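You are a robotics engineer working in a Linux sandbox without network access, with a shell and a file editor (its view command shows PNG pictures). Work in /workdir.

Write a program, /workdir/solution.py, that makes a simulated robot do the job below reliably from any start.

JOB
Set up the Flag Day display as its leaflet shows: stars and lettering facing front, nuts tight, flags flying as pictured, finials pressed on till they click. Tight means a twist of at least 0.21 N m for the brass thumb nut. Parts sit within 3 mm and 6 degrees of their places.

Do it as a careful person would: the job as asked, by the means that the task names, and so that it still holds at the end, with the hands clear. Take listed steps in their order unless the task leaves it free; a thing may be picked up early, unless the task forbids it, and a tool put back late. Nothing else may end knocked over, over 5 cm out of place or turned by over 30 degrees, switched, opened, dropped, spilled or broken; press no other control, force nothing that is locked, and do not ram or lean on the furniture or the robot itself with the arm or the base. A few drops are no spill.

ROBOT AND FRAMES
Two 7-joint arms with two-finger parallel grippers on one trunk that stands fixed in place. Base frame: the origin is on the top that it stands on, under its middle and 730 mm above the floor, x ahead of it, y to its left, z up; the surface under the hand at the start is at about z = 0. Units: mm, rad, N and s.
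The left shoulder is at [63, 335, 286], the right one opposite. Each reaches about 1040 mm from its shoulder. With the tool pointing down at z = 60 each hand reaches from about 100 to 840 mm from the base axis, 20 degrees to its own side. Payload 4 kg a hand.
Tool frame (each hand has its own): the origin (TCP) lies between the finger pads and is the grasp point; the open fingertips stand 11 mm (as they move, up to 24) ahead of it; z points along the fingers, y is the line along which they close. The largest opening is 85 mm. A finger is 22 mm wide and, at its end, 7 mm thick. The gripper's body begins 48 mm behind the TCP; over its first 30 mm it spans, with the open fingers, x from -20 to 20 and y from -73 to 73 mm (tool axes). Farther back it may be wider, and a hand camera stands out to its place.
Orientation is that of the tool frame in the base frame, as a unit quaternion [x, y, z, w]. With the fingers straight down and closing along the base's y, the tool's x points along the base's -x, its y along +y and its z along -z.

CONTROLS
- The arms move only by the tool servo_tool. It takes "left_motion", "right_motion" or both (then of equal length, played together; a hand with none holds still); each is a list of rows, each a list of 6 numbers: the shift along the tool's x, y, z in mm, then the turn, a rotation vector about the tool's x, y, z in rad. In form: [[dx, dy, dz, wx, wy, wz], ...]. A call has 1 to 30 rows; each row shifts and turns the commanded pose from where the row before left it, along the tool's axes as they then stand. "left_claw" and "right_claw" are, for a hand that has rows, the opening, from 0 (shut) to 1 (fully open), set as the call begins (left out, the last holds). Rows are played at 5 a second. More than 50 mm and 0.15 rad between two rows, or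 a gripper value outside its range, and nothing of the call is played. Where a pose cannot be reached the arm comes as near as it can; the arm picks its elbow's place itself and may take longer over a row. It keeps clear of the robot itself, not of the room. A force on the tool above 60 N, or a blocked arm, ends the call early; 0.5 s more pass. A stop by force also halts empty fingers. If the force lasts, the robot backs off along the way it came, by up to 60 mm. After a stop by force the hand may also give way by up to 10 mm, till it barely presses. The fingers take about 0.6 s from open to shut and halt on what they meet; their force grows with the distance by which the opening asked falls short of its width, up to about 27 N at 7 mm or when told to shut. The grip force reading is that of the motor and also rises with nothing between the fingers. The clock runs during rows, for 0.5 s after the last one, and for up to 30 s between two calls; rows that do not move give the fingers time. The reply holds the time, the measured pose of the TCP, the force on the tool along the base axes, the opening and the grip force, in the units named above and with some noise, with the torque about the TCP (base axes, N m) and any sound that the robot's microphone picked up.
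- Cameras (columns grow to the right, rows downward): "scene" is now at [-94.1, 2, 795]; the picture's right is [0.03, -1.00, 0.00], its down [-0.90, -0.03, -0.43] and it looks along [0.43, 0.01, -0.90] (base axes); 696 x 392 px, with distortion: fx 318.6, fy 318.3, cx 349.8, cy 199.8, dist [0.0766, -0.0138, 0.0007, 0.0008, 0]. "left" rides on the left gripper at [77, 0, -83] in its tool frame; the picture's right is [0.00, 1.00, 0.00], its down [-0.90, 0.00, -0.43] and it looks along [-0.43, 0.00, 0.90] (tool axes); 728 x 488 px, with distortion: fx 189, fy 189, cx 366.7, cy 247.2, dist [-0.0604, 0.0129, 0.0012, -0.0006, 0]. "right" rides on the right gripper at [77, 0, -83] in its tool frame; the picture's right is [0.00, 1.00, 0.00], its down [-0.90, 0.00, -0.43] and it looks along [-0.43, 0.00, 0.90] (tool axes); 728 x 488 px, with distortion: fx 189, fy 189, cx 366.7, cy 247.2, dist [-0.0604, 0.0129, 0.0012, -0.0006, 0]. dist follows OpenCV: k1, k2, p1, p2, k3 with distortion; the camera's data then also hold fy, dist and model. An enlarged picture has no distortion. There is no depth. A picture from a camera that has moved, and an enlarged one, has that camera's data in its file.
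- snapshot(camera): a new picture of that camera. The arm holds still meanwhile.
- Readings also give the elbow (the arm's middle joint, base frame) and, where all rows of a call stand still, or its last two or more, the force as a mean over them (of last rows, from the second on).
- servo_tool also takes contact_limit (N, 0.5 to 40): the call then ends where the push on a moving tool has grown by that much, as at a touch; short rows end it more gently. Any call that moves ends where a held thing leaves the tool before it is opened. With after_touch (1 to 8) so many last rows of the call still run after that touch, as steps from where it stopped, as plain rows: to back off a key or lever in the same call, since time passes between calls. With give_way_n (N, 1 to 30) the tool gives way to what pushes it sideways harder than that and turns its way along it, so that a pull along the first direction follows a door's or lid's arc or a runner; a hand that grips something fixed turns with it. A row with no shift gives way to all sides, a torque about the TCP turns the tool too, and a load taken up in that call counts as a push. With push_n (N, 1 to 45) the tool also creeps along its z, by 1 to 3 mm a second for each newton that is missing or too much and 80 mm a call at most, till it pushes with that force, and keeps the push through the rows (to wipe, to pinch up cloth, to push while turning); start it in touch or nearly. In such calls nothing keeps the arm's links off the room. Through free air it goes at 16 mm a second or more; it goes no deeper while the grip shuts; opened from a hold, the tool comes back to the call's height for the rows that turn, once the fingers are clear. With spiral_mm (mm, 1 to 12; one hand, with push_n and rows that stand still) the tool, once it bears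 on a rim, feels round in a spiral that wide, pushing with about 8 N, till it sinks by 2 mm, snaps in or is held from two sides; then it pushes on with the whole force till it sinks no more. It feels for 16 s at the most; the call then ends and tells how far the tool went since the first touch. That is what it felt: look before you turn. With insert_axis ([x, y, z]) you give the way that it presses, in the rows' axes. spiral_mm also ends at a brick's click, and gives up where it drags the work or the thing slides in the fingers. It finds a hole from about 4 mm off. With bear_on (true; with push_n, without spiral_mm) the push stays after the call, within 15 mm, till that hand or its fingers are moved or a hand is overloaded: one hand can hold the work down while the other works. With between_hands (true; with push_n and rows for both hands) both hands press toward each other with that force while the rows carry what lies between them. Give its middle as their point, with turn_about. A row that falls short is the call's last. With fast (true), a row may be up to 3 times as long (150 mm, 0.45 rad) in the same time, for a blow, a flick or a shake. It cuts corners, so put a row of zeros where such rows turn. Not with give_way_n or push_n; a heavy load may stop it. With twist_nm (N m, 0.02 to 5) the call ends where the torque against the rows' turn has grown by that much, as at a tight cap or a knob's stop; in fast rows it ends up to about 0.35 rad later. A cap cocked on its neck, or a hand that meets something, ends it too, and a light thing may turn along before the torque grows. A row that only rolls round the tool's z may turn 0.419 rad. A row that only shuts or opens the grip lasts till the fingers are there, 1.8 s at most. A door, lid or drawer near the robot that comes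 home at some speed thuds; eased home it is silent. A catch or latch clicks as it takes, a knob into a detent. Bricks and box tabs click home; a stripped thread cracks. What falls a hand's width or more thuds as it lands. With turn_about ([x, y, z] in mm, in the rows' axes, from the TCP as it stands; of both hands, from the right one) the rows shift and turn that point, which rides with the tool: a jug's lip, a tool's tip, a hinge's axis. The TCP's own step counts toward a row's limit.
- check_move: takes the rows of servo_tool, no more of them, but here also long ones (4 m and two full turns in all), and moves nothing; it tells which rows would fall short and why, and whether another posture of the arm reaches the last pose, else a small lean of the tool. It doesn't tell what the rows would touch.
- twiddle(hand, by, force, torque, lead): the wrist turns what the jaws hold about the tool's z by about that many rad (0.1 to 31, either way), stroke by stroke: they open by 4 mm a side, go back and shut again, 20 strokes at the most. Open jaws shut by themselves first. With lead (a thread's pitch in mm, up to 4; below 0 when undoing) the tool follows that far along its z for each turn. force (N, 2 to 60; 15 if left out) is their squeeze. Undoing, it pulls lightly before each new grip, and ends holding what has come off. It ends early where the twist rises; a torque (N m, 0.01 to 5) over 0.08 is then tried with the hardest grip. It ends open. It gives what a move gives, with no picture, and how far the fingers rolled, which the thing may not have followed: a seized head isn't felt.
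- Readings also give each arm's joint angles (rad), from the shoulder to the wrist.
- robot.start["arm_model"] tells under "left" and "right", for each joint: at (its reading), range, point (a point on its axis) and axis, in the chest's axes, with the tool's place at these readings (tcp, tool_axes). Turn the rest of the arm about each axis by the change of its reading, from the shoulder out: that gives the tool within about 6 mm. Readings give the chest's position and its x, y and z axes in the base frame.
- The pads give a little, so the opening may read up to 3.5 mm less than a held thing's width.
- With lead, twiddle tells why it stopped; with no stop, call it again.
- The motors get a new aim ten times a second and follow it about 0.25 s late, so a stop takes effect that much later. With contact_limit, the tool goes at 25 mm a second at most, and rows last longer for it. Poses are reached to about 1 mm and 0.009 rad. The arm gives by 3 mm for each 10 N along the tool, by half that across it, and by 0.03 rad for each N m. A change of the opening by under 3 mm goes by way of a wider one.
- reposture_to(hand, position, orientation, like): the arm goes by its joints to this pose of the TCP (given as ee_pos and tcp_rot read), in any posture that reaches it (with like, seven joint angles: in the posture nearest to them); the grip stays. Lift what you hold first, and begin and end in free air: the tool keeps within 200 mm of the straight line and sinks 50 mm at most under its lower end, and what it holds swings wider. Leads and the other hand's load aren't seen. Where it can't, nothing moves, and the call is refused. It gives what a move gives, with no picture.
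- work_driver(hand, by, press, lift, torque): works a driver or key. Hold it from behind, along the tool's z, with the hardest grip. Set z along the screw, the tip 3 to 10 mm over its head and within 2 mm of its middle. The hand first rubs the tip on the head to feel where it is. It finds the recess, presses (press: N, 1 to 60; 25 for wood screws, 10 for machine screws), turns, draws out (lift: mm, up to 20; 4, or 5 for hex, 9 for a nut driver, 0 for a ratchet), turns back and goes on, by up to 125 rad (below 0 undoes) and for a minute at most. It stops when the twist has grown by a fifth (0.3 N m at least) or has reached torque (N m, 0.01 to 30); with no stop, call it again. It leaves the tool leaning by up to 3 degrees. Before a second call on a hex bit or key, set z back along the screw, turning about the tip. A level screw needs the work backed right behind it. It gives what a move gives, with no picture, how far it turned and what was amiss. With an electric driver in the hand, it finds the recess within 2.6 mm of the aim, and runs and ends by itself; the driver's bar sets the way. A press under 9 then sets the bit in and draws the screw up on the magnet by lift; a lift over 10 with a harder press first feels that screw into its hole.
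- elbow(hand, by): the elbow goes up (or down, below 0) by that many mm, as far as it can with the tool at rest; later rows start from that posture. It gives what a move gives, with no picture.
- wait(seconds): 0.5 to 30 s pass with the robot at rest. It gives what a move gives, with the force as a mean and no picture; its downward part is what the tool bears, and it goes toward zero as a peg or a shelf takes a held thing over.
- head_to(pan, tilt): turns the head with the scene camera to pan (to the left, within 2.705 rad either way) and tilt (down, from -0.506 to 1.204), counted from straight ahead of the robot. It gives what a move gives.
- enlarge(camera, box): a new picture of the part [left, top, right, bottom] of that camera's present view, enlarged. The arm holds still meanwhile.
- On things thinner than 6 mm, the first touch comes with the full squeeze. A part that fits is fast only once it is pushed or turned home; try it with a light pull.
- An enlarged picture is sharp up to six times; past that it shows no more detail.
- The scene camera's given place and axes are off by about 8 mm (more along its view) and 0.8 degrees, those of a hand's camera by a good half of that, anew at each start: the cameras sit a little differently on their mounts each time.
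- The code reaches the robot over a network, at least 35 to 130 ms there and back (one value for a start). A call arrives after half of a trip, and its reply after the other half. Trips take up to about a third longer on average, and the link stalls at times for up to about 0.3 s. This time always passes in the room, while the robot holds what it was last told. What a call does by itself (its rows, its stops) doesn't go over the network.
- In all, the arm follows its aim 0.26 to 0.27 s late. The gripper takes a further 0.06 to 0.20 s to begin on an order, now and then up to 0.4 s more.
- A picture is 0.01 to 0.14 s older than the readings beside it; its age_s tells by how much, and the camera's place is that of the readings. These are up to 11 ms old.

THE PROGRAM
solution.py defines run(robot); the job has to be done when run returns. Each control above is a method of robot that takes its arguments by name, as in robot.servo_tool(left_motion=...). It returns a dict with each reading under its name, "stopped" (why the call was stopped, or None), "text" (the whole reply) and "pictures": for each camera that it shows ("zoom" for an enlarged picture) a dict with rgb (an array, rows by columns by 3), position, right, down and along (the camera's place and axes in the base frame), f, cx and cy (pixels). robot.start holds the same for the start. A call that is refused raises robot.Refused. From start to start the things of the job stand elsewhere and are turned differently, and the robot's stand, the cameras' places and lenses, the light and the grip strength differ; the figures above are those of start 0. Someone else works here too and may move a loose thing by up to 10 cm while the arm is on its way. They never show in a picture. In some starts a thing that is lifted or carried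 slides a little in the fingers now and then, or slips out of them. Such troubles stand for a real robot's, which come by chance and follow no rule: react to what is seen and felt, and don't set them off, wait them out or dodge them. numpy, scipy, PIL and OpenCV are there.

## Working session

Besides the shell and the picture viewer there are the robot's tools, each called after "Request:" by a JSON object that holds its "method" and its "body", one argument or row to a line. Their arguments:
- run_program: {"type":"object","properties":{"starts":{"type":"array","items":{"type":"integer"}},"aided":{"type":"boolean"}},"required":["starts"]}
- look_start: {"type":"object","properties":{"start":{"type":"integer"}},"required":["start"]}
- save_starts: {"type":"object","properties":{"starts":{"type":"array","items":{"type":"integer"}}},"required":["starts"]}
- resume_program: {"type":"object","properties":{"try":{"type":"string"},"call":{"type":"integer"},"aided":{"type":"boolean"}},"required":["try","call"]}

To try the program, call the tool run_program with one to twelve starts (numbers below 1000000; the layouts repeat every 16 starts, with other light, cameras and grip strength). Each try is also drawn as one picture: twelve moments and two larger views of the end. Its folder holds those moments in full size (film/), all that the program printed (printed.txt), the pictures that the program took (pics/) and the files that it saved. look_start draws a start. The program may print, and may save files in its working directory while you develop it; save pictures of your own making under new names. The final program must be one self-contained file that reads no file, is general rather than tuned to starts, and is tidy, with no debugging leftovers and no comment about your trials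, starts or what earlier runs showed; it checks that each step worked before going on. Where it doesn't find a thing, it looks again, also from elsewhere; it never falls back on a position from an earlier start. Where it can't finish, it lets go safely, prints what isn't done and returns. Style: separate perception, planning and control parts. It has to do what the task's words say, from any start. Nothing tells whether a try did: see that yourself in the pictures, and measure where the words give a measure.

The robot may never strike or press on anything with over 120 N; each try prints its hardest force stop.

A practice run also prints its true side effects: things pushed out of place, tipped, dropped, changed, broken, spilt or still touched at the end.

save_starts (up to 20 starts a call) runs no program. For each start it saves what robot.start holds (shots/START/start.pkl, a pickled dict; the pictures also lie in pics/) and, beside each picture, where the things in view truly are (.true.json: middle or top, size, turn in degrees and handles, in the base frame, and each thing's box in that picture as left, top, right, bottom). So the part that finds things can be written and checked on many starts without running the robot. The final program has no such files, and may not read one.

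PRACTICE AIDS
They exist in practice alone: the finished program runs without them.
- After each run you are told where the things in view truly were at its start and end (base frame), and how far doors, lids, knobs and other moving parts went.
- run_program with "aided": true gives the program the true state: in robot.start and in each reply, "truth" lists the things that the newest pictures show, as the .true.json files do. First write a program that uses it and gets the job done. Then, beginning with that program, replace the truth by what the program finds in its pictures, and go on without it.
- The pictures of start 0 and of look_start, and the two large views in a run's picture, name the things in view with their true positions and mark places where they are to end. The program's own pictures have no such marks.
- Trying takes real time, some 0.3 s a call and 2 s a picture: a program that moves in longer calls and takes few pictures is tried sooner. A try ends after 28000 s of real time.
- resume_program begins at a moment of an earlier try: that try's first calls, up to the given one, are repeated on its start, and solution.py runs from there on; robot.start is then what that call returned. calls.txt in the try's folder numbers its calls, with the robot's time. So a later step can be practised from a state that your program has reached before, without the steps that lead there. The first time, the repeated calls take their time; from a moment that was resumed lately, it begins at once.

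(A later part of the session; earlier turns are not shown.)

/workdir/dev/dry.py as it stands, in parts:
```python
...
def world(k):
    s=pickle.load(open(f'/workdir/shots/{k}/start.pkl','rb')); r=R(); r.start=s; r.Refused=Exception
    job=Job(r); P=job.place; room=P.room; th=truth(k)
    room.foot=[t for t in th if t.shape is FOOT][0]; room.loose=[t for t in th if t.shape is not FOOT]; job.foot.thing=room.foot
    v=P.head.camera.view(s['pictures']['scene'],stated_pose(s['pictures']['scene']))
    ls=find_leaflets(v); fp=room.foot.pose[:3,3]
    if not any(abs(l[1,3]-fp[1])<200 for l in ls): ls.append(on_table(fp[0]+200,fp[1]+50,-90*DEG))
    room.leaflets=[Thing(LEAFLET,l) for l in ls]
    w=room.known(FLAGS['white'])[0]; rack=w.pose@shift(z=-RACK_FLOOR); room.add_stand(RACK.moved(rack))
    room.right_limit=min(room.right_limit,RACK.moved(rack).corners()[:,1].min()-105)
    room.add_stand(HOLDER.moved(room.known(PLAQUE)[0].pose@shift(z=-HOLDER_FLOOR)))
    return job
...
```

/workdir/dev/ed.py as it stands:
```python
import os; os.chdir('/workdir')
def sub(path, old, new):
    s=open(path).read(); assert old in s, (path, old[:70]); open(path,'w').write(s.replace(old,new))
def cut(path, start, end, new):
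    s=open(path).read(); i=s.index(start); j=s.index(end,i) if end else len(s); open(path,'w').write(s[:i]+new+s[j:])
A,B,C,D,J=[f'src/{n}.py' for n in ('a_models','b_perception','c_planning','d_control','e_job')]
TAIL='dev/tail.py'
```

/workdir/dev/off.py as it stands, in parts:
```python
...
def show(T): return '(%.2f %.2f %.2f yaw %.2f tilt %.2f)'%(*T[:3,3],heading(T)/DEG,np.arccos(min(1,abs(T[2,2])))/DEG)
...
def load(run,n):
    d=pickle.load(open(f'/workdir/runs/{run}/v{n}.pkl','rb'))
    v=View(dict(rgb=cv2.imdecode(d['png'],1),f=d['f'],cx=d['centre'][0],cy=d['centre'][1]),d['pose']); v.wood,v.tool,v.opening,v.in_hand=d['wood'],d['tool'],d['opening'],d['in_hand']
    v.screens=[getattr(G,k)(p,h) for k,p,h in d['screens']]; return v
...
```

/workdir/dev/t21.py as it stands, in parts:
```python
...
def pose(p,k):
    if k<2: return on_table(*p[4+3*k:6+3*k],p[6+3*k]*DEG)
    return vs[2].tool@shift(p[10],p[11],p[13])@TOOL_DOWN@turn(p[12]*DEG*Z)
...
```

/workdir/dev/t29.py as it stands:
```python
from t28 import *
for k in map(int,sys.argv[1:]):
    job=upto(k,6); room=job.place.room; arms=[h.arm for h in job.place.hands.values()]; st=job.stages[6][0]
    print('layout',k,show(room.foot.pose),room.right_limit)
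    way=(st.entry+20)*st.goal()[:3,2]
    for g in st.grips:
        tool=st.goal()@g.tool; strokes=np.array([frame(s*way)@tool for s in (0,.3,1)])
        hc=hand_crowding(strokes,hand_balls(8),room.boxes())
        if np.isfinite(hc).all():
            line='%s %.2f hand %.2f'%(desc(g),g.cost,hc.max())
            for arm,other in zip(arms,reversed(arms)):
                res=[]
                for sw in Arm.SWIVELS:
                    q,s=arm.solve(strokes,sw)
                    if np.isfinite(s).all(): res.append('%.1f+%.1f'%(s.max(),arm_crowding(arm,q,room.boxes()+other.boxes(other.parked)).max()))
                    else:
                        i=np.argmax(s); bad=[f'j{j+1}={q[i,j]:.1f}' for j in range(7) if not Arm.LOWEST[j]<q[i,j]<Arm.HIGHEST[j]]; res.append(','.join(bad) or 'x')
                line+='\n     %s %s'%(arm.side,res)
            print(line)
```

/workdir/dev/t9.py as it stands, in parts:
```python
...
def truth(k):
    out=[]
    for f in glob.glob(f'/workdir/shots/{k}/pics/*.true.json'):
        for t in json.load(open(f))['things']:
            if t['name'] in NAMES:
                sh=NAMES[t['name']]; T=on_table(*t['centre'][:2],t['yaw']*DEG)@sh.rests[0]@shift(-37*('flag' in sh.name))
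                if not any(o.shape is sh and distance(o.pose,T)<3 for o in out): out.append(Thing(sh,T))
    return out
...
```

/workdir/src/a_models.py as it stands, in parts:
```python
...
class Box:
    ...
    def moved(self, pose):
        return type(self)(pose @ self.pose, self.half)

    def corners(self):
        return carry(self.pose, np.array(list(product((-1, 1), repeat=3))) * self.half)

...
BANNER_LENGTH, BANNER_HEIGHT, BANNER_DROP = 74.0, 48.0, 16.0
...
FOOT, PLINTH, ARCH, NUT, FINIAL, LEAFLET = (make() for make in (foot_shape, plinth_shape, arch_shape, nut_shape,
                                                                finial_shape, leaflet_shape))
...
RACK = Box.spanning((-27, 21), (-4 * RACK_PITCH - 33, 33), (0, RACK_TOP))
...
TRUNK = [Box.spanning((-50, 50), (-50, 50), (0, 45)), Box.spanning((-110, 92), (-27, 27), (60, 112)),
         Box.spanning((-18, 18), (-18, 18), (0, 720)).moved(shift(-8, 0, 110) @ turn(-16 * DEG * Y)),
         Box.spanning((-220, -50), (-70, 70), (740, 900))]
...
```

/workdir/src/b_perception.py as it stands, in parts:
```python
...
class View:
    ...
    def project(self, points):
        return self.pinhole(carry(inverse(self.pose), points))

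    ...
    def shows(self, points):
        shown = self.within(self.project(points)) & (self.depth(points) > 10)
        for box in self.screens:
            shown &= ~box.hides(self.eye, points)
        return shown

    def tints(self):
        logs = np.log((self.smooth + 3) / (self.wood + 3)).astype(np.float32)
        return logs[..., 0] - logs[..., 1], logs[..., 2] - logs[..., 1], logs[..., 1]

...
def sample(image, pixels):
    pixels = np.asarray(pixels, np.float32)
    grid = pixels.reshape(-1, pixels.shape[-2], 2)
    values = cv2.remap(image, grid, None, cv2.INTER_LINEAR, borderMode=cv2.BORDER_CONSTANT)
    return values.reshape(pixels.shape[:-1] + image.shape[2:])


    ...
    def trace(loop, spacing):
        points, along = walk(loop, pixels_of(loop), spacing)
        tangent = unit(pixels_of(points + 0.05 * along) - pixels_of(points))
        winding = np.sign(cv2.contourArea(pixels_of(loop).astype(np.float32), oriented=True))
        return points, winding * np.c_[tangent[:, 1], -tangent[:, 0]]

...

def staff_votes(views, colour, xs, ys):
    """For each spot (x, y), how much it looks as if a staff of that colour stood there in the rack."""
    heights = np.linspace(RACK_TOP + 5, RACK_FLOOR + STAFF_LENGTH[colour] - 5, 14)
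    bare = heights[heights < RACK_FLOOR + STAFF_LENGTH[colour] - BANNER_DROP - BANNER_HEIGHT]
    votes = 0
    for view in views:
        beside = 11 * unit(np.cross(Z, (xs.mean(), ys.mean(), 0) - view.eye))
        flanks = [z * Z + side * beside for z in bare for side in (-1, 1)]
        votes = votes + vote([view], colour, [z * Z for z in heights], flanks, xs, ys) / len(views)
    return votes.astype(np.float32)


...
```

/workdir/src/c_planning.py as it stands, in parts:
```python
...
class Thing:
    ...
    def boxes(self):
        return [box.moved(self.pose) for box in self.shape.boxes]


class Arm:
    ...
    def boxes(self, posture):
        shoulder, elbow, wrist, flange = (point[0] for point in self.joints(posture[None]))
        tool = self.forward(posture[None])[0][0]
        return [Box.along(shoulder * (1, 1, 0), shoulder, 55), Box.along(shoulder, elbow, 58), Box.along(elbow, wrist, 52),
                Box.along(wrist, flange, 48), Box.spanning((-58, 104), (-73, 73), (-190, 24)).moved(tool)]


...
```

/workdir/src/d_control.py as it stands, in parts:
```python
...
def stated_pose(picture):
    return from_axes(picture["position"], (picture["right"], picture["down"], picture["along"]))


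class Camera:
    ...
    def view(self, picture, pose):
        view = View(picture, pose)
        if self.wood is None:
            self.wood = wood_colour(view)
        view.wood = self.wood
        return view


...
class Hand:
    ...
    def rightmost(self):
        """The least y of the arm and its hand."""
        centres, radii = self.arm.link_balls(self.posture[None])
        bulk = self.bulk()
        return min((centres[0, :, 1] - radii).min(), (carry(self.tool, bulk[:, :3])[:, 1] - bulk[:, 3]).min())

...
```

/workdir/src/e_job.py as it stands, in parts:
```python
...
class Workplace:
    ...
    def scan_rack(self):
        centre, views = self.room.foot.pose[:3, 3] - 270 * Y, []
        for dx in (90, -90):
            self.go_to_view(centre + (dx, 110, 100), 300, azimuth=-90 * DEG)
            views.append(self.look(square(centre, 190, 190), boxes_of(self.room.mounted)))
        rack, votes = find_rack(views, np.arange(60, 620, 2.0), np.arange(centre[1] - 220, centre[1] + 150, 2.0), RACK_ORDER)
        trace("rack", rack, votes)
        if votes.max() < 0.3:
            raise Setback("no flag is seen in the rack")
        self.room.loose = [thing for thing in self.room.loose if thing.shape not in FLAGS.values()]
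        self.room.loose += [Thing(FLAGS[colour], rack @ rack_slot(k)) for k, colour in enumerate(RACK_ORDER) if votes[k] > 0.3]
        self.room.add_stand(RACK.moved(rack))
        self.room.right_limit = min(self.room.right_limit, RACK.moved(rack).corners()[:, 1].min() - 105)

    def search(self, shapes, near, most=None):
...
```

View /tmp/a.png

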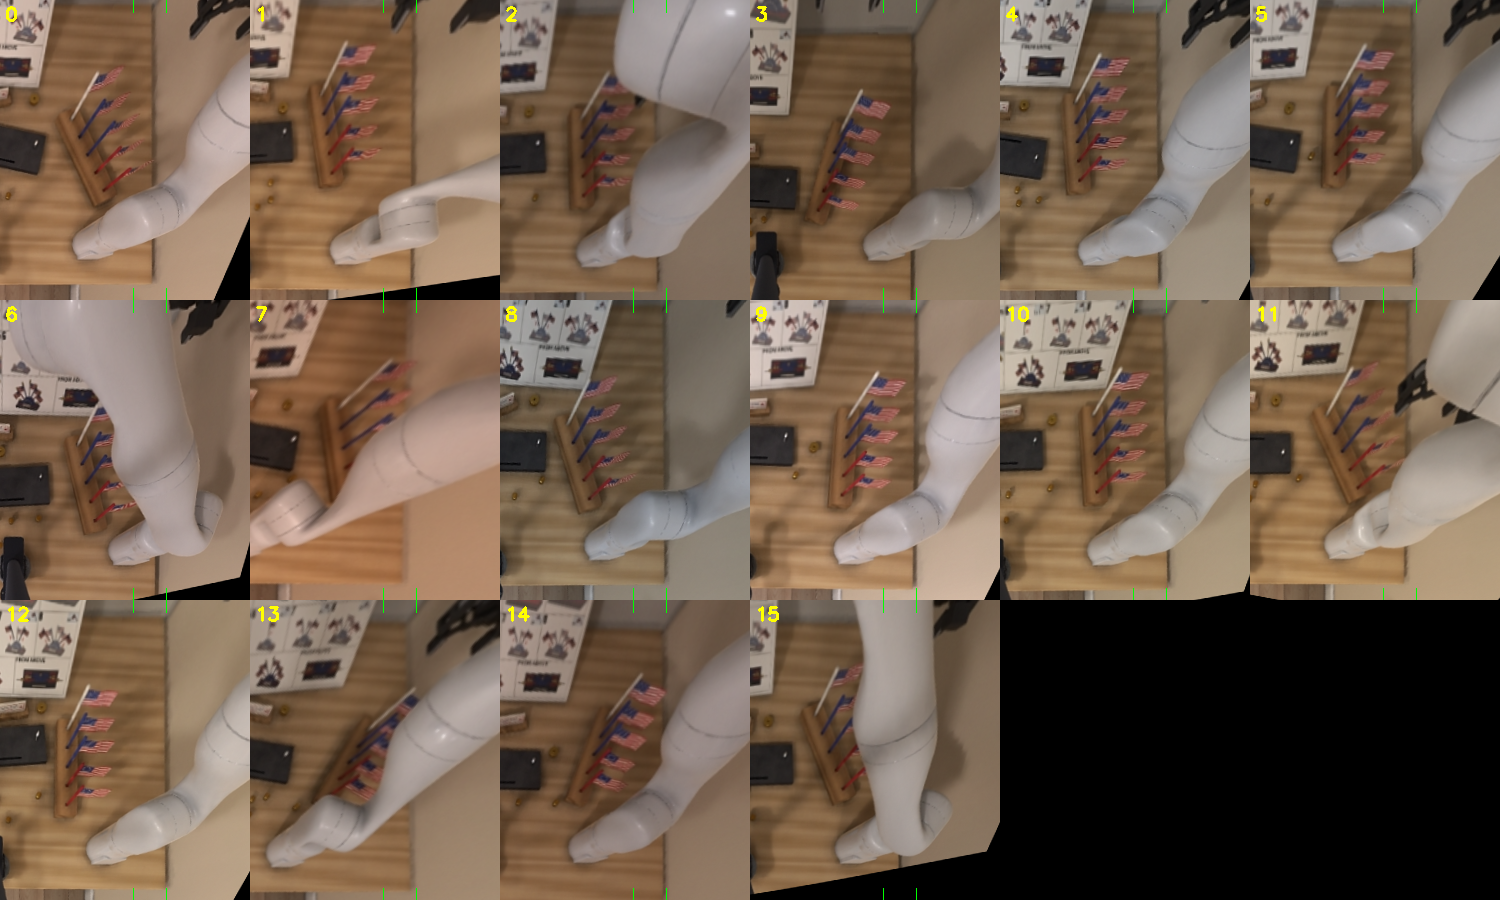

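```bash
cd /workdir/dev; python3 - <<'E'
from ed import *
sub(B,'''def staff_votes(''','''def find_table_edge(view, ys):
    """The y, among those given, at which the wood gives way to the wall on its right; None if that does not show."""
    xs, blueness = np.arange(-30, 640, 6.0), view.tints()[1]
    sides = [np.array(list(product(xs, ys + aside, [0.0]))) for aside in (-14, -5, 5, 14)]
    shown = np.all([view.shows(points) for points in sides], axis=0).reshape(len(xs), -1)
    far, wall, wood, near = (sample(blueness, view.project(points.reshape(len(xs), -1, 3))) for points in sides)
    edgelike = shown & (np.minimum(far, wall + 0.04) - np.maximum(wood - 0.04, near) > 0.07) & (np.abs(near) < 0.15)
    counts = np.convolve(edgelike.sum(axis=0), np.ones(3) / 3, "same")
    return ys[counts.argmax()] if counts.max() > 20 else None


def staff_votes(''')
E
cat > t30.py <<'E'
from dry import *
for k in range(16):
    s=pickle.load(open(f'/workdir/shots/{k}/start.pkl','rb')); job=world(k); P=job.place
    v=P.head.camera.view(s['pictures']['scene'],stated_pose(s['pictures']['scene']))
    v.screens=TRUNK+[b for h in P.hands.values() for b in h.arm.boxes(h.posture)]
    fy=P.room.foot.pose[1,3]; y=find_table_edge(v,np.arange(fy-800,fy-300,2.))
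    print(k,fy,y,y and y-fy,'rightmost',round(P.hands['right'].rightmost()),'limit',round(P.room.right_limit))
E
python3 t30.py
```

```text
0 -69.0 -525.0 -456.0 rightmost -542 limit -554
1 -44.0 -528.0 -484.0 rightmost -533 limit -545
2 -67.0 None None rightmost -425 limit -437
3 39.0 -447.0 -486.0 rightmost -398 limit -430
4 -57.0 None None rightmost -502 limit -514
5 -58.0 -364.0 -306.0 rightmost -517 limit -529
6 21.0 None None rightmost -328 limit -430
7 -369.0 -831.0 -462.0 rightmost -736 limit -761
8 -44.0 -534.0 -490.0 rightmost -521 limit -533
9 -32.0 -362.0 -330.0 rightmost -509 limit -521
10 -26.0 -520.0 -494.0 rightmost -491 limit -503
11 -55.0 None None rightmost -451 limit -508
12 -32.0 -528.0 -496.0 rightmost -524 limit -536
13 -234.0 -706.0 -472.0 rightmost -663 limit -718
14 -72.0 None None rightmost -522 limit -534
15 -33.0 None None rightmost -405 limit -435
```

```bash
cd /workdir/dev; cat > t30.py <<'E'
from dry import *
import re
ims=[]
for d in sorted(glob.glob('/workdir/runs/029_*')+glob.glob('/workdir/runs/030_*')):
    run=d.split('/')[-1]; L=open(d+'/log.txt').read().split('\n'); i=next(i for i,l in enumerate(L) if l.startswith('* rack'))
    ns=[int(l.split()[0]) for l in L[:i] if ' enlar ' in l][-2:]
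    k=int(run.split('start')[1])%16; fy=[t for t in truth(k) if t.shape is FOOT][0].pose[1,3]
    res=[]
    for n in ns:
        v=load(run,n); y=find_table_edge(v,np.arange(fy-800,fy-300,2.)); res.append(y and y-fy); im=v.rgb.copy()
        if y: cv2.polylines(im,[v.project(np.array([[x,y,0] for x in (100,600)])).astype(np.int32)],False,(0,255,0))
        ims.append(cv2.resize(im,(364,244)))
    print(run,res)
cv2.imwrite('/tmp/a.png',np.vstack([np.hstack(ims[i:i+4]+[ims[0]*0]*(4-len(ims[i:i+4]))) for i in range(0,len(ims),4)])[:,:,::-1])
E
python3 t30.py
```

```text
Traceback (most recent call last):
  File "/workdir/dev/t30.py", line 5, in <module>
    run=d.split('/')[-1]; L=open(d+'/log.txt').read().split('\n'); i=next(i for i,l in enumerate(L) if l.startswith('* rack'))
                            ~~~~^^^^^^^^^^^^^^
FileNotFoundError: [Errno 2] No such file or directory: '/workdir/runs/029_start0/log.txt'
```

View /tmp/a.png

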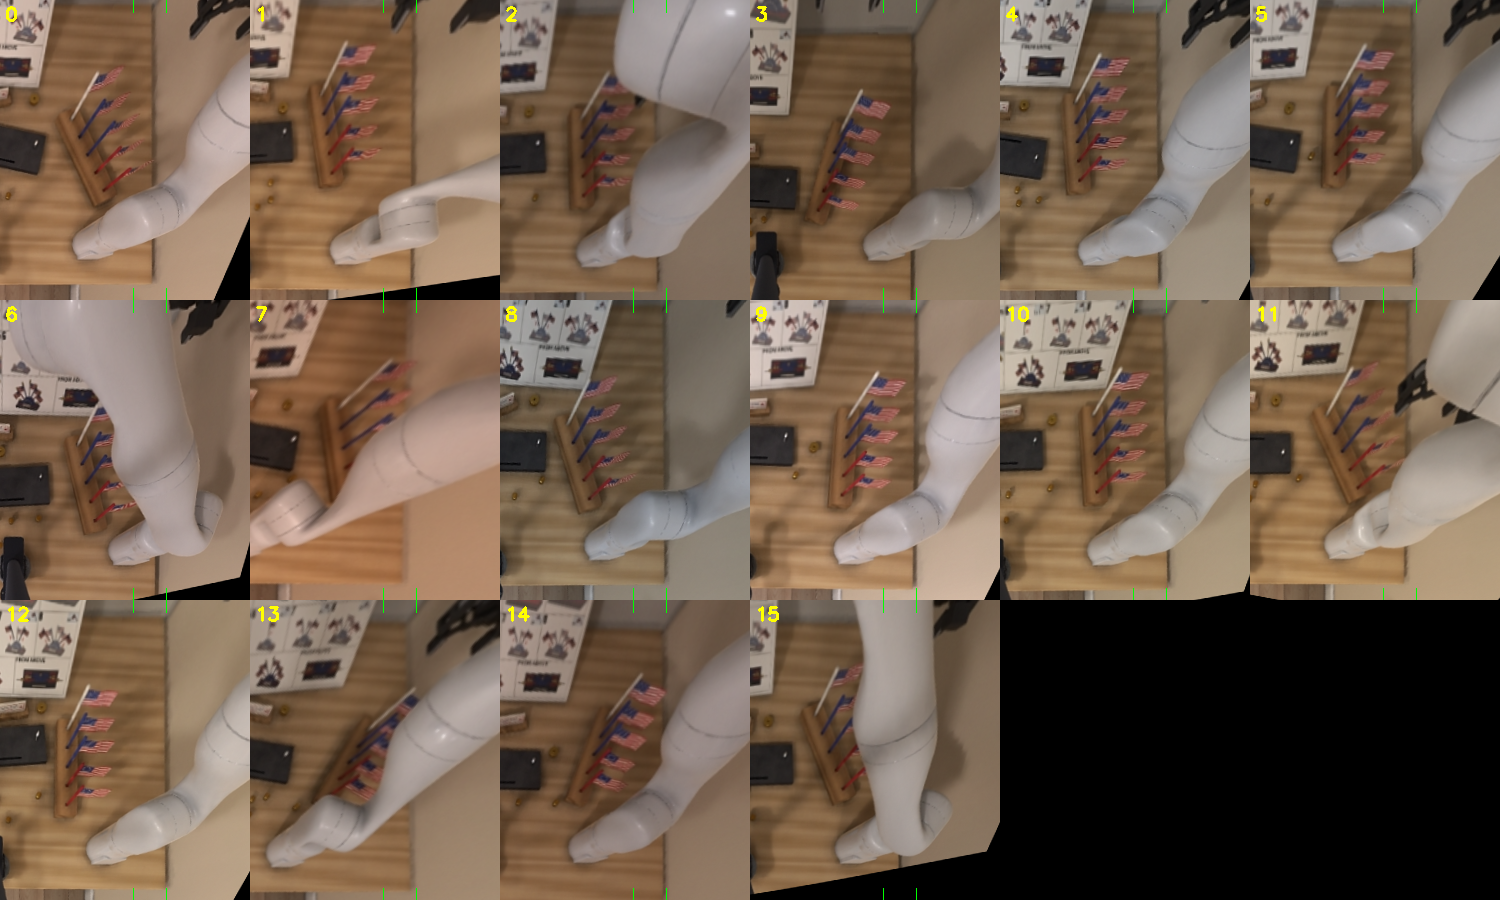

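```bash
cd /workdir/dev; sed -i "s#glob.glob('/workdir/runs/029_\*')+##" t30.py; python3 t30.py
```

```text
030_start1 [np.float64(-480.0), np.float64(-482.0)]
030_start2 [np.float64(-460.0), np.float64(-456.0)]
030_start4 [np.float64(-472.0), np.float64(-470.0)]
030_start5 [np.float64(-470.0), np.float64(-462.0)]
```

View /tmp/a.png

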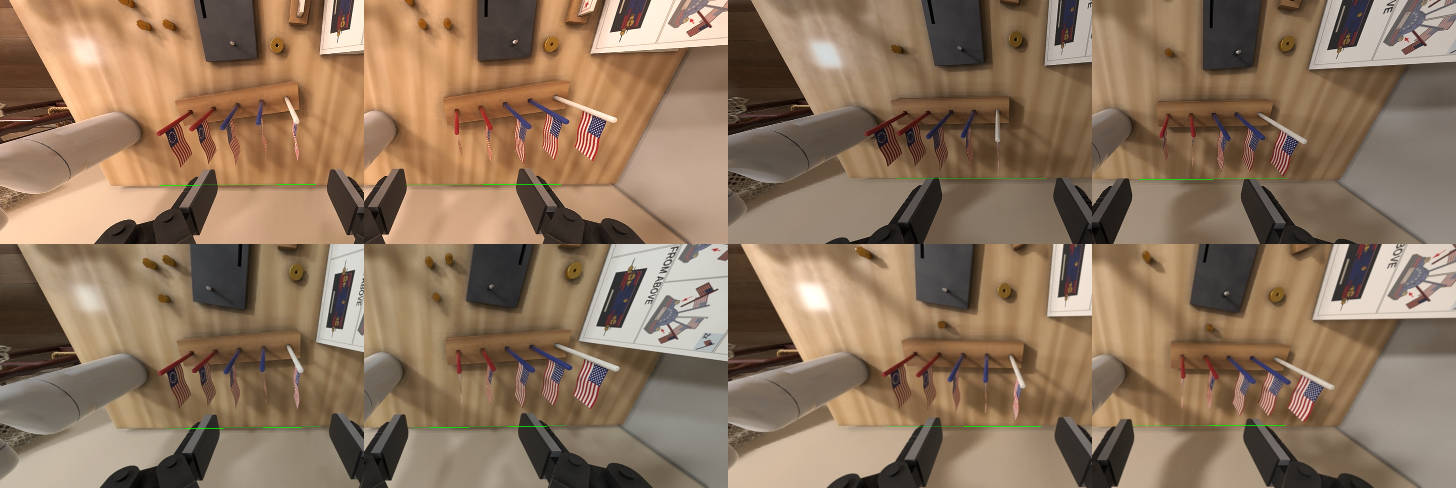

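```bash
cd /workdir/dev; python3 - <<'E'
from ed import *
cut(B,'def find_table_edge','def staff_votes(','''def find_table_edge(views, ys):
    """The y, among those given, at which the wood gives way to the wall on its right; None if that does not show."""
    xs, counts = np.arange(0, 640, 6.0), 0
    sides = [np.array(list(product(xs, ys + aside, [0.0]))) for aside in (-14, -5, 5, 14)]
    for view in views:
        shown = np.all([view.shows(points) for points in sides], axis=0).reshape(len(xs), -1)
        far, wall, wood, near = (sample(view.tints()[1], view.project(points.reshape(len(xs), -1, 3))) for points in sides)
        step = np.minimum(far, wall + 0.04) - np.maximum(near, wood - 0.04)
        counts += (shown & (step > 0.07) & (np.abs(near) < 0.15)).sum(axis=0)
    return ys[counts.argmax()] if counts.max() > 50 else None


''')
sub(J,'''        self.room.right_limit = min(self.room.right_limit, RACK.moved(rack).corners()[:, 1].min() - 105)
''','''        beyond = RACK.moved(rack).corners()[:, 1].min() - BANNER_LENGTH
        edge = find_table_edge(views, np.arange(beyond - 250, beyond, 2.0))
        trace("edge", edge, beyond)
        self.room.right_limit = min(self.room.right_limit, beyond - 30 if edge is None else edge + 5)
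''')
E
sed -i 's/res=\[\]/res=[find_table_edge([load(run,n) for n in ns],np.arange(fy-800,fy-300,2.))-fy]/; s/y=find_table_edge(v,np.arange(fy-800,fy-300,2.)); res.append(y and y-fy)/y=0/' t30.py; python3 t30.py
sed -i 's/RACK.moved(rack).corners()\[:,1\].min()-105)/fp[1]-(480 if k==3 else 452))/' dry.py
export OMP_NUM_THREADS=1; (python3 dry.py 2 3 11 > /tmp/d0 2>&1 &  python3 dry.py 15 6 13 > /tmp/d1 2>&1; wait); cat /tmp/d0 /tmp/d1
```

```text
030_start1 [np.float64(-482.0)]
030_start2 [np.float64(-462.0)]
030_start4 [np.float64(-468.0)]
030_start5 [np.float64(-470.0)]
2 p:0.4 a:0.1 ln:0.1 rn:0.2 p:1.0/30 wf:0.1 rbf:0.2 lbf:0.1v rrf:0.9 lrf@L:1.0v flrf@L:0.2 flbf@L:0.0 frbf@L:0.2 fwf@L:0.0 frrf:0.6 63s
3 p:0.6 a:0.1 ln:0.1 rn:0.1 p:1.1/30 wf:0.0 rbf:0.3 lbf:0.2 lrf@L:1.4 FAIL[['right red flag'] [array([ 205.2 , -164.43])]]
11 p:0.4 a:0.1 ln:0.2 rn:0.1 p:1.1/30 wf:0.1 rbf:0.3 lbf:0.1 rrf:2.0 lrf:0.4/30v flrf:0.2 flbf:0.1 frbf:0.0 fwf:0.1 frrf@L:0.6 52s
15 p:0.4 a@L:0.9/25 ln@L:0.1 rn@L:0.1 p@L:1.0/30 wf@L:0.2 rbf@L:0.3 lbf@L:0.2 lrf@L:0.8v rrf:1.2 frrf:0.4 flbf:0.1 frbf:0.0 fwf:0.1 flrf@L:0.5 55s
6 p:0.3 a@L:0.8 rn@L:0.1 ln:0.3 p:1.2/30 wf:0.1 rbf:0.4 lbf:0.2v rrf:1.5 lrf@L:3.0v flrf@L:0.8/30 frrf@L:0.7/30 frbf@L:0.1 flbf:0.9/29 fwf:0.0 50s
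13 p:0.4 a:0.1 ln:0.1 rn:0.4 p:1.5 wf:0.1 rbf:0.2 lbf:0.1 rrf:1.2 lrf:0.3v flrf:0.5/30 frrf:0.6 frbf:0.5/30 fwf:0.3/30 flbf:0.4/30 69s
```

```bash
cd /workdir/dev; python3 t29.py 3 | cut -c1-200; python3 t28.py 6 11
```

```text
layout 3 (225.00 39.00 0.00 yaw -93.00 tilt 0.00) -441.0
cam-1+0 z(-0.19 +0.00) tip(0 139) 0.29 hand 0.87
     left ['j6=2.2', 'j6=2.3,j7=-3.1', 'j6=2.2', 'j6=2.5,j7=3.0', 'j6=2.3']
     right ['j4=2.8,j7=-2.9', 'j4=2.8', 'j4=2.8', 'j4=2.8,j5=-2.6', 'j4=2.9']
cam-1+0 z(-0.37 +0.00) tip(0 139) 0.39 hand 1.49
     left ['j4=0.3,j6=2.5', 'j4=0.3,j6=2.6', 'j4=0.3,j6=2.5', 'j4=0.2,j6=2.7,j7=-2.9', 'j4=0.3,j6=2.5']
     right ['j4=2.8', 'j4=2.8', 'j4=2.9', 'j4=2.8,j5=-3.2', 'j4=2.9']
cam+0-1 z(+0.00 +0.50) tip(-4 142) 0.48 hand 0.00
     left ['0.2+inf', 'j6=2.0', '0.1+inf', 'j6=2.3', '0.2+inf']
     right ['j4=3.1', 'j4=3.1', 'j4=3.2,j5=2.9', 'j4=3.1,j6=-1.2', 'j4=3.2,j5=3.5']
cam+0-1 z(+0.00 +0.26) tip(-4 139) 0.29 hand 0.24
     left ['j6=2.0', 'j6=2.0', '0.5+inf', 'j6=2.2', 'j6=2.0']
     right ['j4=3.0', 'j4=3.0,j5=-2.8', 'j4=3.0', 'j4=3.0,j5=-3.3', 'j4=3.0,j6=-1.0']
cam+0-1 z(+0.00 +0.00) tip(-4 137) 0.23 hand 0.17
     left ['j6=2.0', 'j6=2.1', 'j6=2.0', 'j6=2.2', 'j6=2.1']
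     right ['j4=2.8', 'j4=2.7', 'j4=2.8', 'j4=2.7', 'j4=2.8']
cam+0-1 z(-0.00 -0.26) tip(-4 139) 0.29 hand 0.30
     left ['j6=2.1', 'j6=2.1', 'j6=2.1', 'j6=2.3', 'j6=2.3']
     right ['j4=2.5', 'j4=2.5', 'j4=2.5', 'j4=2.5,j7=-3.0', 'j4=2.5']
cam+0+1 z(+0.00 -0.26) tip(-4 139) 0.29 hand 0.30
     left ['j6=2.1', 'j6=2.1', 'j6=2.1', 'j6=2.3', 'j6=2.3']
     right ['j4=2.5', 'j4=2.5', 'j4=2.5', 'j4=2.5', 'j4=2.5']
cam+0+1 z(+0.00 -0.00) tip(-4 137) 0.23 hand 0.08
     left ['j6=2.0', 'j6=2.1', 'j6=2.0', 'j6=2.2', 'j6=2.1']
     right ['j4=2.8', 'j4=2.7', 'j4=2.8', 'j4=2.7', 'j4=2.8']
cam+0+1 z(-0.00 +0.26) tip(-4 139) 0.29 hand 0.00
     left ['j6=2.0', 'j6=2.0', '0.5+inf', 'j6=2.2', 'j6=2.0']
     right ['j4=3.0', 'j4=3.0,j5=-2.8', 'j4=3.0', 'j4=3.0,j5=-3.3', 'j4=3.0,j6=-1.0']
cam+0+1 z(-0.00 +0.50) tip(-4 142) 0.48 hand 0.02
     left ['0.2+inf', 'j6=2.0', '0.1+inf', 'j6=2.3', '0.2+inf']
     right ['j4=3.1', 'j4=3.1', 'j4=3.2,j5=2.9', 'j4=3.1,j6=-1.2', 'j4=3.2,j5=3.5']
cam+0-1 z(+0.00 +0.71) tip(0 143) 0.71 hand 0.95
     left ['0.0+inf', 'j6=2.0', '0.1+inf', 'j6=2.3', '0.2+inf']
     right ['j4=2.9', 'j4=2.9', 'j4=2.9', 'j4=2.9', 'j1=2.9,j4=2.9,j5=2.7']
cam+0-1 z(+0.00 +0.50) tip(0 142) 0.40 hand 0.00
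     left ['0.2+inf', 'j6=2.0', '0.1+inf', 'j6=2.3', '0.2+inf']
     right ['j4=3.1', 'j4=3.1', 'j4=3.2,j5=2.9', 'j4=3.1,j6=-1.2', 'j4=3.2,j5=3.5']
cam+0-1 z(+0.00 +0.26) tip(0 139) 0.21 hand 0.24
     left ['j6=2.0', 'j6=2.0', '0.5+inf', 'j6=2.2', 'j6=2.0']
     right ['j4=3.0', 'j4=3.0,j5=-2.7', 'j4=3.0', 'j4=3.0,j5=-3.2', 'j4=3.0,j6=-1.0']
cam+0-1 z(+0.00 +0.00) tip(0 137) 0.15 hand 0.07
     left ['j6=2.0', 'j6=2.1', 'j6=2.0', 'j6=2.2', 'j6=2.1']
     right ['j4=2.7', 'j4=2.7', 'j4=2.8', 'j4=2.7', 'j4=2.8']
cam+0+1 z(+0.00 -0.00) tip(0 137) 0.15 hand 0.06
     left ['j6=2.0', 'j6=2.1', 'j6=2.0', 'j6=2.2', 'j6=2.1']
     right ['j4=2.7', 'j4=2.7', 'j4=2.8', 'j4=2.7', 'j4=2.8']
cam+0+1 z(-0.00 +0.26) tip(0 139) 0.21 hand 0.03
     left ['j6=2.0', 'j6=2.0', '0.5+inf', 'j6=2.2', 'j6=2.0']
     right ['j4=3.0', 'j4=3.0,j5=-2.7', 'j4=3.0', 'j4=3.0,j5=-3.2', 'j4=3.0,j6=-1.0']
cam+0+1 z(-0.00 +0.50) tip(0 142) 0.40 hand 0.00
     left ['0.2+inf', 'j6=2.0', '0.1+inf', 'j6=2.3', '0.2+inf']
     right ['j4=3.1', 'j4=3.1', 'j4=3.2,j5=2.9', 'j4=3.1,j6=-1.2', 'j4=3.2,j5=3.5']
cam+0+1 z(-0.00 +0.71) tip(0 143) 0.71 hand 0.95
     left ['0.0+inf', 'j6=2.0', '0.1+inf', 'j6=2.3', '0.2+inf']
     right ['j4=2.9', 'j4=2.9', 'j4=2.9', 'j4=2.9', 'j1=2.9,j4=2.9,j5=2.7']
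cam+0-1 z(+0.00 +0.50) tip(4 142) 0.48 hand 0.00
     left ['0.2+inf', 'j6=2.1', '0.1+inf', 'j6=2.3', '0.2+inf']
     right ['j4=3.1', 'j4=3.1', 'j4=3.2,j5=3.0', 'j4=3.1,j6=-1.2', 'j4=3.2,j5=3.6']
cam+0-1 z(+0.00 +0.26) tip(4 139) 0.29 hand 0.28
     left ['j6=2.0', 'j6=2.0', '0.5+inf', 'j6=2.2', 'j6=2.0']
     right ['j4=3.0', 'j4=3.0,j5=-2.7', 'j4=3.0', 'j4=3.0,j5=-3.2', 'j4=3.0,j6=-1.0']
cam+0-1 z(+0.00 +0.00) tip(4 137) 0.23 hand 0.64
     left ['j6=2.0', 'j6=2.1', 'j6=2.0', 'j6=2.2', 'j6=2.1']
     right ['j4=2.7', 'j4=2.7', 'j4=2.7', 'j4=2.7', 'j4=2.8']
cam+0+1 z(+0.00 -0.00) tip(4 137) 0.23 hand 0.64
     left ['j6=2.0', 'j6=2.1', 'j6=2.0', 'j6=2.2', 'j6=2.1']
     right ['j4=2.7', 'j4=2.7', 'j4=2.7', 'j4=2.7', 'j4=2.8']
cam+0+1 z(-0.00 +0.26) tip(4 139) 0.29 hand 0.28
     left ['j6=2.0', 'j6=2.0', '0.5+inf', 'j6=2.2', 'j6=2.0']
     right ['j4=3.0', 'j4=3.0,j5=-2.7', 'j4=3.0', 'j4=3.0,j5=-3.2', 'j4=3.0,j6=-1.0']
cam+0+1 z(-0.00 +0.50) tip(4 142) 0.48 hand 0.00
     left ['0.2+inf', 'j6=2.1', '0.1+inf', 'j6=2.3', '0.2+inf']
     right ['j4=3.1', 'j4=3.1', 'j4=3.2,j5=3.0', 'j4=3.1,j6=-1.2', 'j4=3.2,j5=3.6']
layout 6 [array([ 137.68, -236.95]), array([ 192.68, -223.95])] -431.0
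right cam+0-1 z(-0.00 -0.26) tip(-4 139) 0.29 [0.68  inf  inf  inf]
right cam+0+1 z(+0.00 -0.26) tip(-4 139) 0.29 [0.64  inf 0.54 0.14]
layout 11 [array([ 211.95, -370.2 ]), array([ 263.95, -347.2 ])] -507.0
left cam-1+0 z(-0.69 +0.00) tip(0 126) 0.54 [1.42  inf  inf  inf]
left cam+1+0 z(-0.69 +0.00) tip(0 126) 0.63 [1.09  inf  inf  inf]
left cam+1+0 z(-0.54 +0.00) tip(0 126) 0.40 [1.25  inf  inf  inf]
left cam-1+0 z(-0.69 +0.00) tip(0 133) 0.68 [1.44  inf  inf  inf]
left cam+1+0 z(-0.69 +0.00) tip(0 133) 0.77 [1.06  inf  inf  inf]
left cam+1+0 z(-0.54 +0.00) tip(0 133) 0.54 [1.22  inf  inf  inf]
left cam-1+0 z(-0.19 +0.00) tip(0 139) 0.29 [1.75  inf  inf  inf]
left cam-1+0 z(-0.69 +0.00) tip(0 139) 0.80 [1.45  inf  inf  inf]
left cam+1+0 z(-0.69 +0.00) tip(0 139) 0.89 [1.03  inf  inf  inf]
left cam+1+0 z(-0.54 +0.00) tip(0 139) 0.66 [1.19  inf  inf  inf]
left cam+1+0 z(-0.19 +0.00) tip(0 139) 0.39 [1.35  inf  inf  inf]
left cam+0-1 z(+0.00 +0.71) tip(-4 143) 0.79 [0.01  inf  inf  inf]
left cam+0-1 z(+0.00 +0.50) tip(-4 142) 0.48 [0.02  inf  inf  inf]
left cam+0-1 z(+0.00 +0.26) tip(-4 139) 0.29 [0.02  inf  inf  inf]
left cam+0-1 z(+0.00 +0.00) tip(-4 137) 0.23 [0.28  inf  inf  inf]
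left cam+0+1 z(+0.00 -0.00) tip(-4 137) 0.23 [0.93  inf  inf  inf]
left cam+0+1 z(-0.00 +0.26) tip(-4 139) 0.29 [0.67  inf  inf  inf]
left cam+0+1 z(-0.00 +0.50) tip(-4 142) 0.48 [0.08  inf  inf  inf]
left cam+0+1 z(-0.00 +0.71) tip(-4 143) 0.79 [0.11  inf  inf  inf]
left cam+0-1 z(+0.00 +0.71) tip(0 143) 0.71 [0.01  inf  inf  inf]
left cam+0-1 z(+0.00 +0.50) tip(0 142) 0.40 [0.02  inf  inf  inf]
left cam+0-1 z(+0.00 +0.26) tip(0 139) 0.21 [0.02  inf  inf  inf]
left cam+0-1 z(+0.00 +0.00) tip(0 137) 0.15 [0.31  inf  inf  inf]
left cam+0+1 z(+0.00 -0.00) tip(0 137) 0.15 [0.96  inf  inf  inf]
left cam+0+1 z(-0.00 +0.26) tip(0 139) 0.21 [0.67  inf  inf  inf]
left cam+0+1 z(-0.00 +0.50) tip(0 142) 0.40 [0.08  inf  inf  inf]
left cam+0+1 z(-0.00 +0.71) tip(0 143) 0.71 [0.1 inf inf inf]
left cam+0-1 z(+0.00 +0.71) tip(4 143) 0.79 [0.01  inf  inf  inf]
left cam+0-1 z(+0.00 +0.50) tip(4 142) 0.48 [0.02  inf  inf  inf]
left cam+0-1 z(+0.00 +0.26) tip(4 139) 0.29 [0.21  inf  inf  inf]
left cam+0-1 z(+0.00 +0.00) tip(4 137) 0.23 [0.95  inf  inf  inf]
left cam+0+1 z(+0.00 -0.00) tip(4 137) 0.23 [1.59  inf  inf  inf]
left cam+0+1 z(-0.00 +0.26) tip(4 139) 0.29 [0.87  inf  inf  inf]
left cam+0+1 z(-0.00 +0.50) tip(4 142) 0.48 [0.08  inf  inf  inf]
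left cam+0+1 z(-0.00 +0.71) tip(4 143) 0.79 [0.1 inf inf inf]
right cam+0-1 z(-0.00 -0.26) tip(-4 139) 0.29 [1.61 1.16 0.4  0.32]
right cam+0+1 z(+0.00 -0.26) tip(-4 139) 0.29 [1.65 0.52 0.19 0.03]
```

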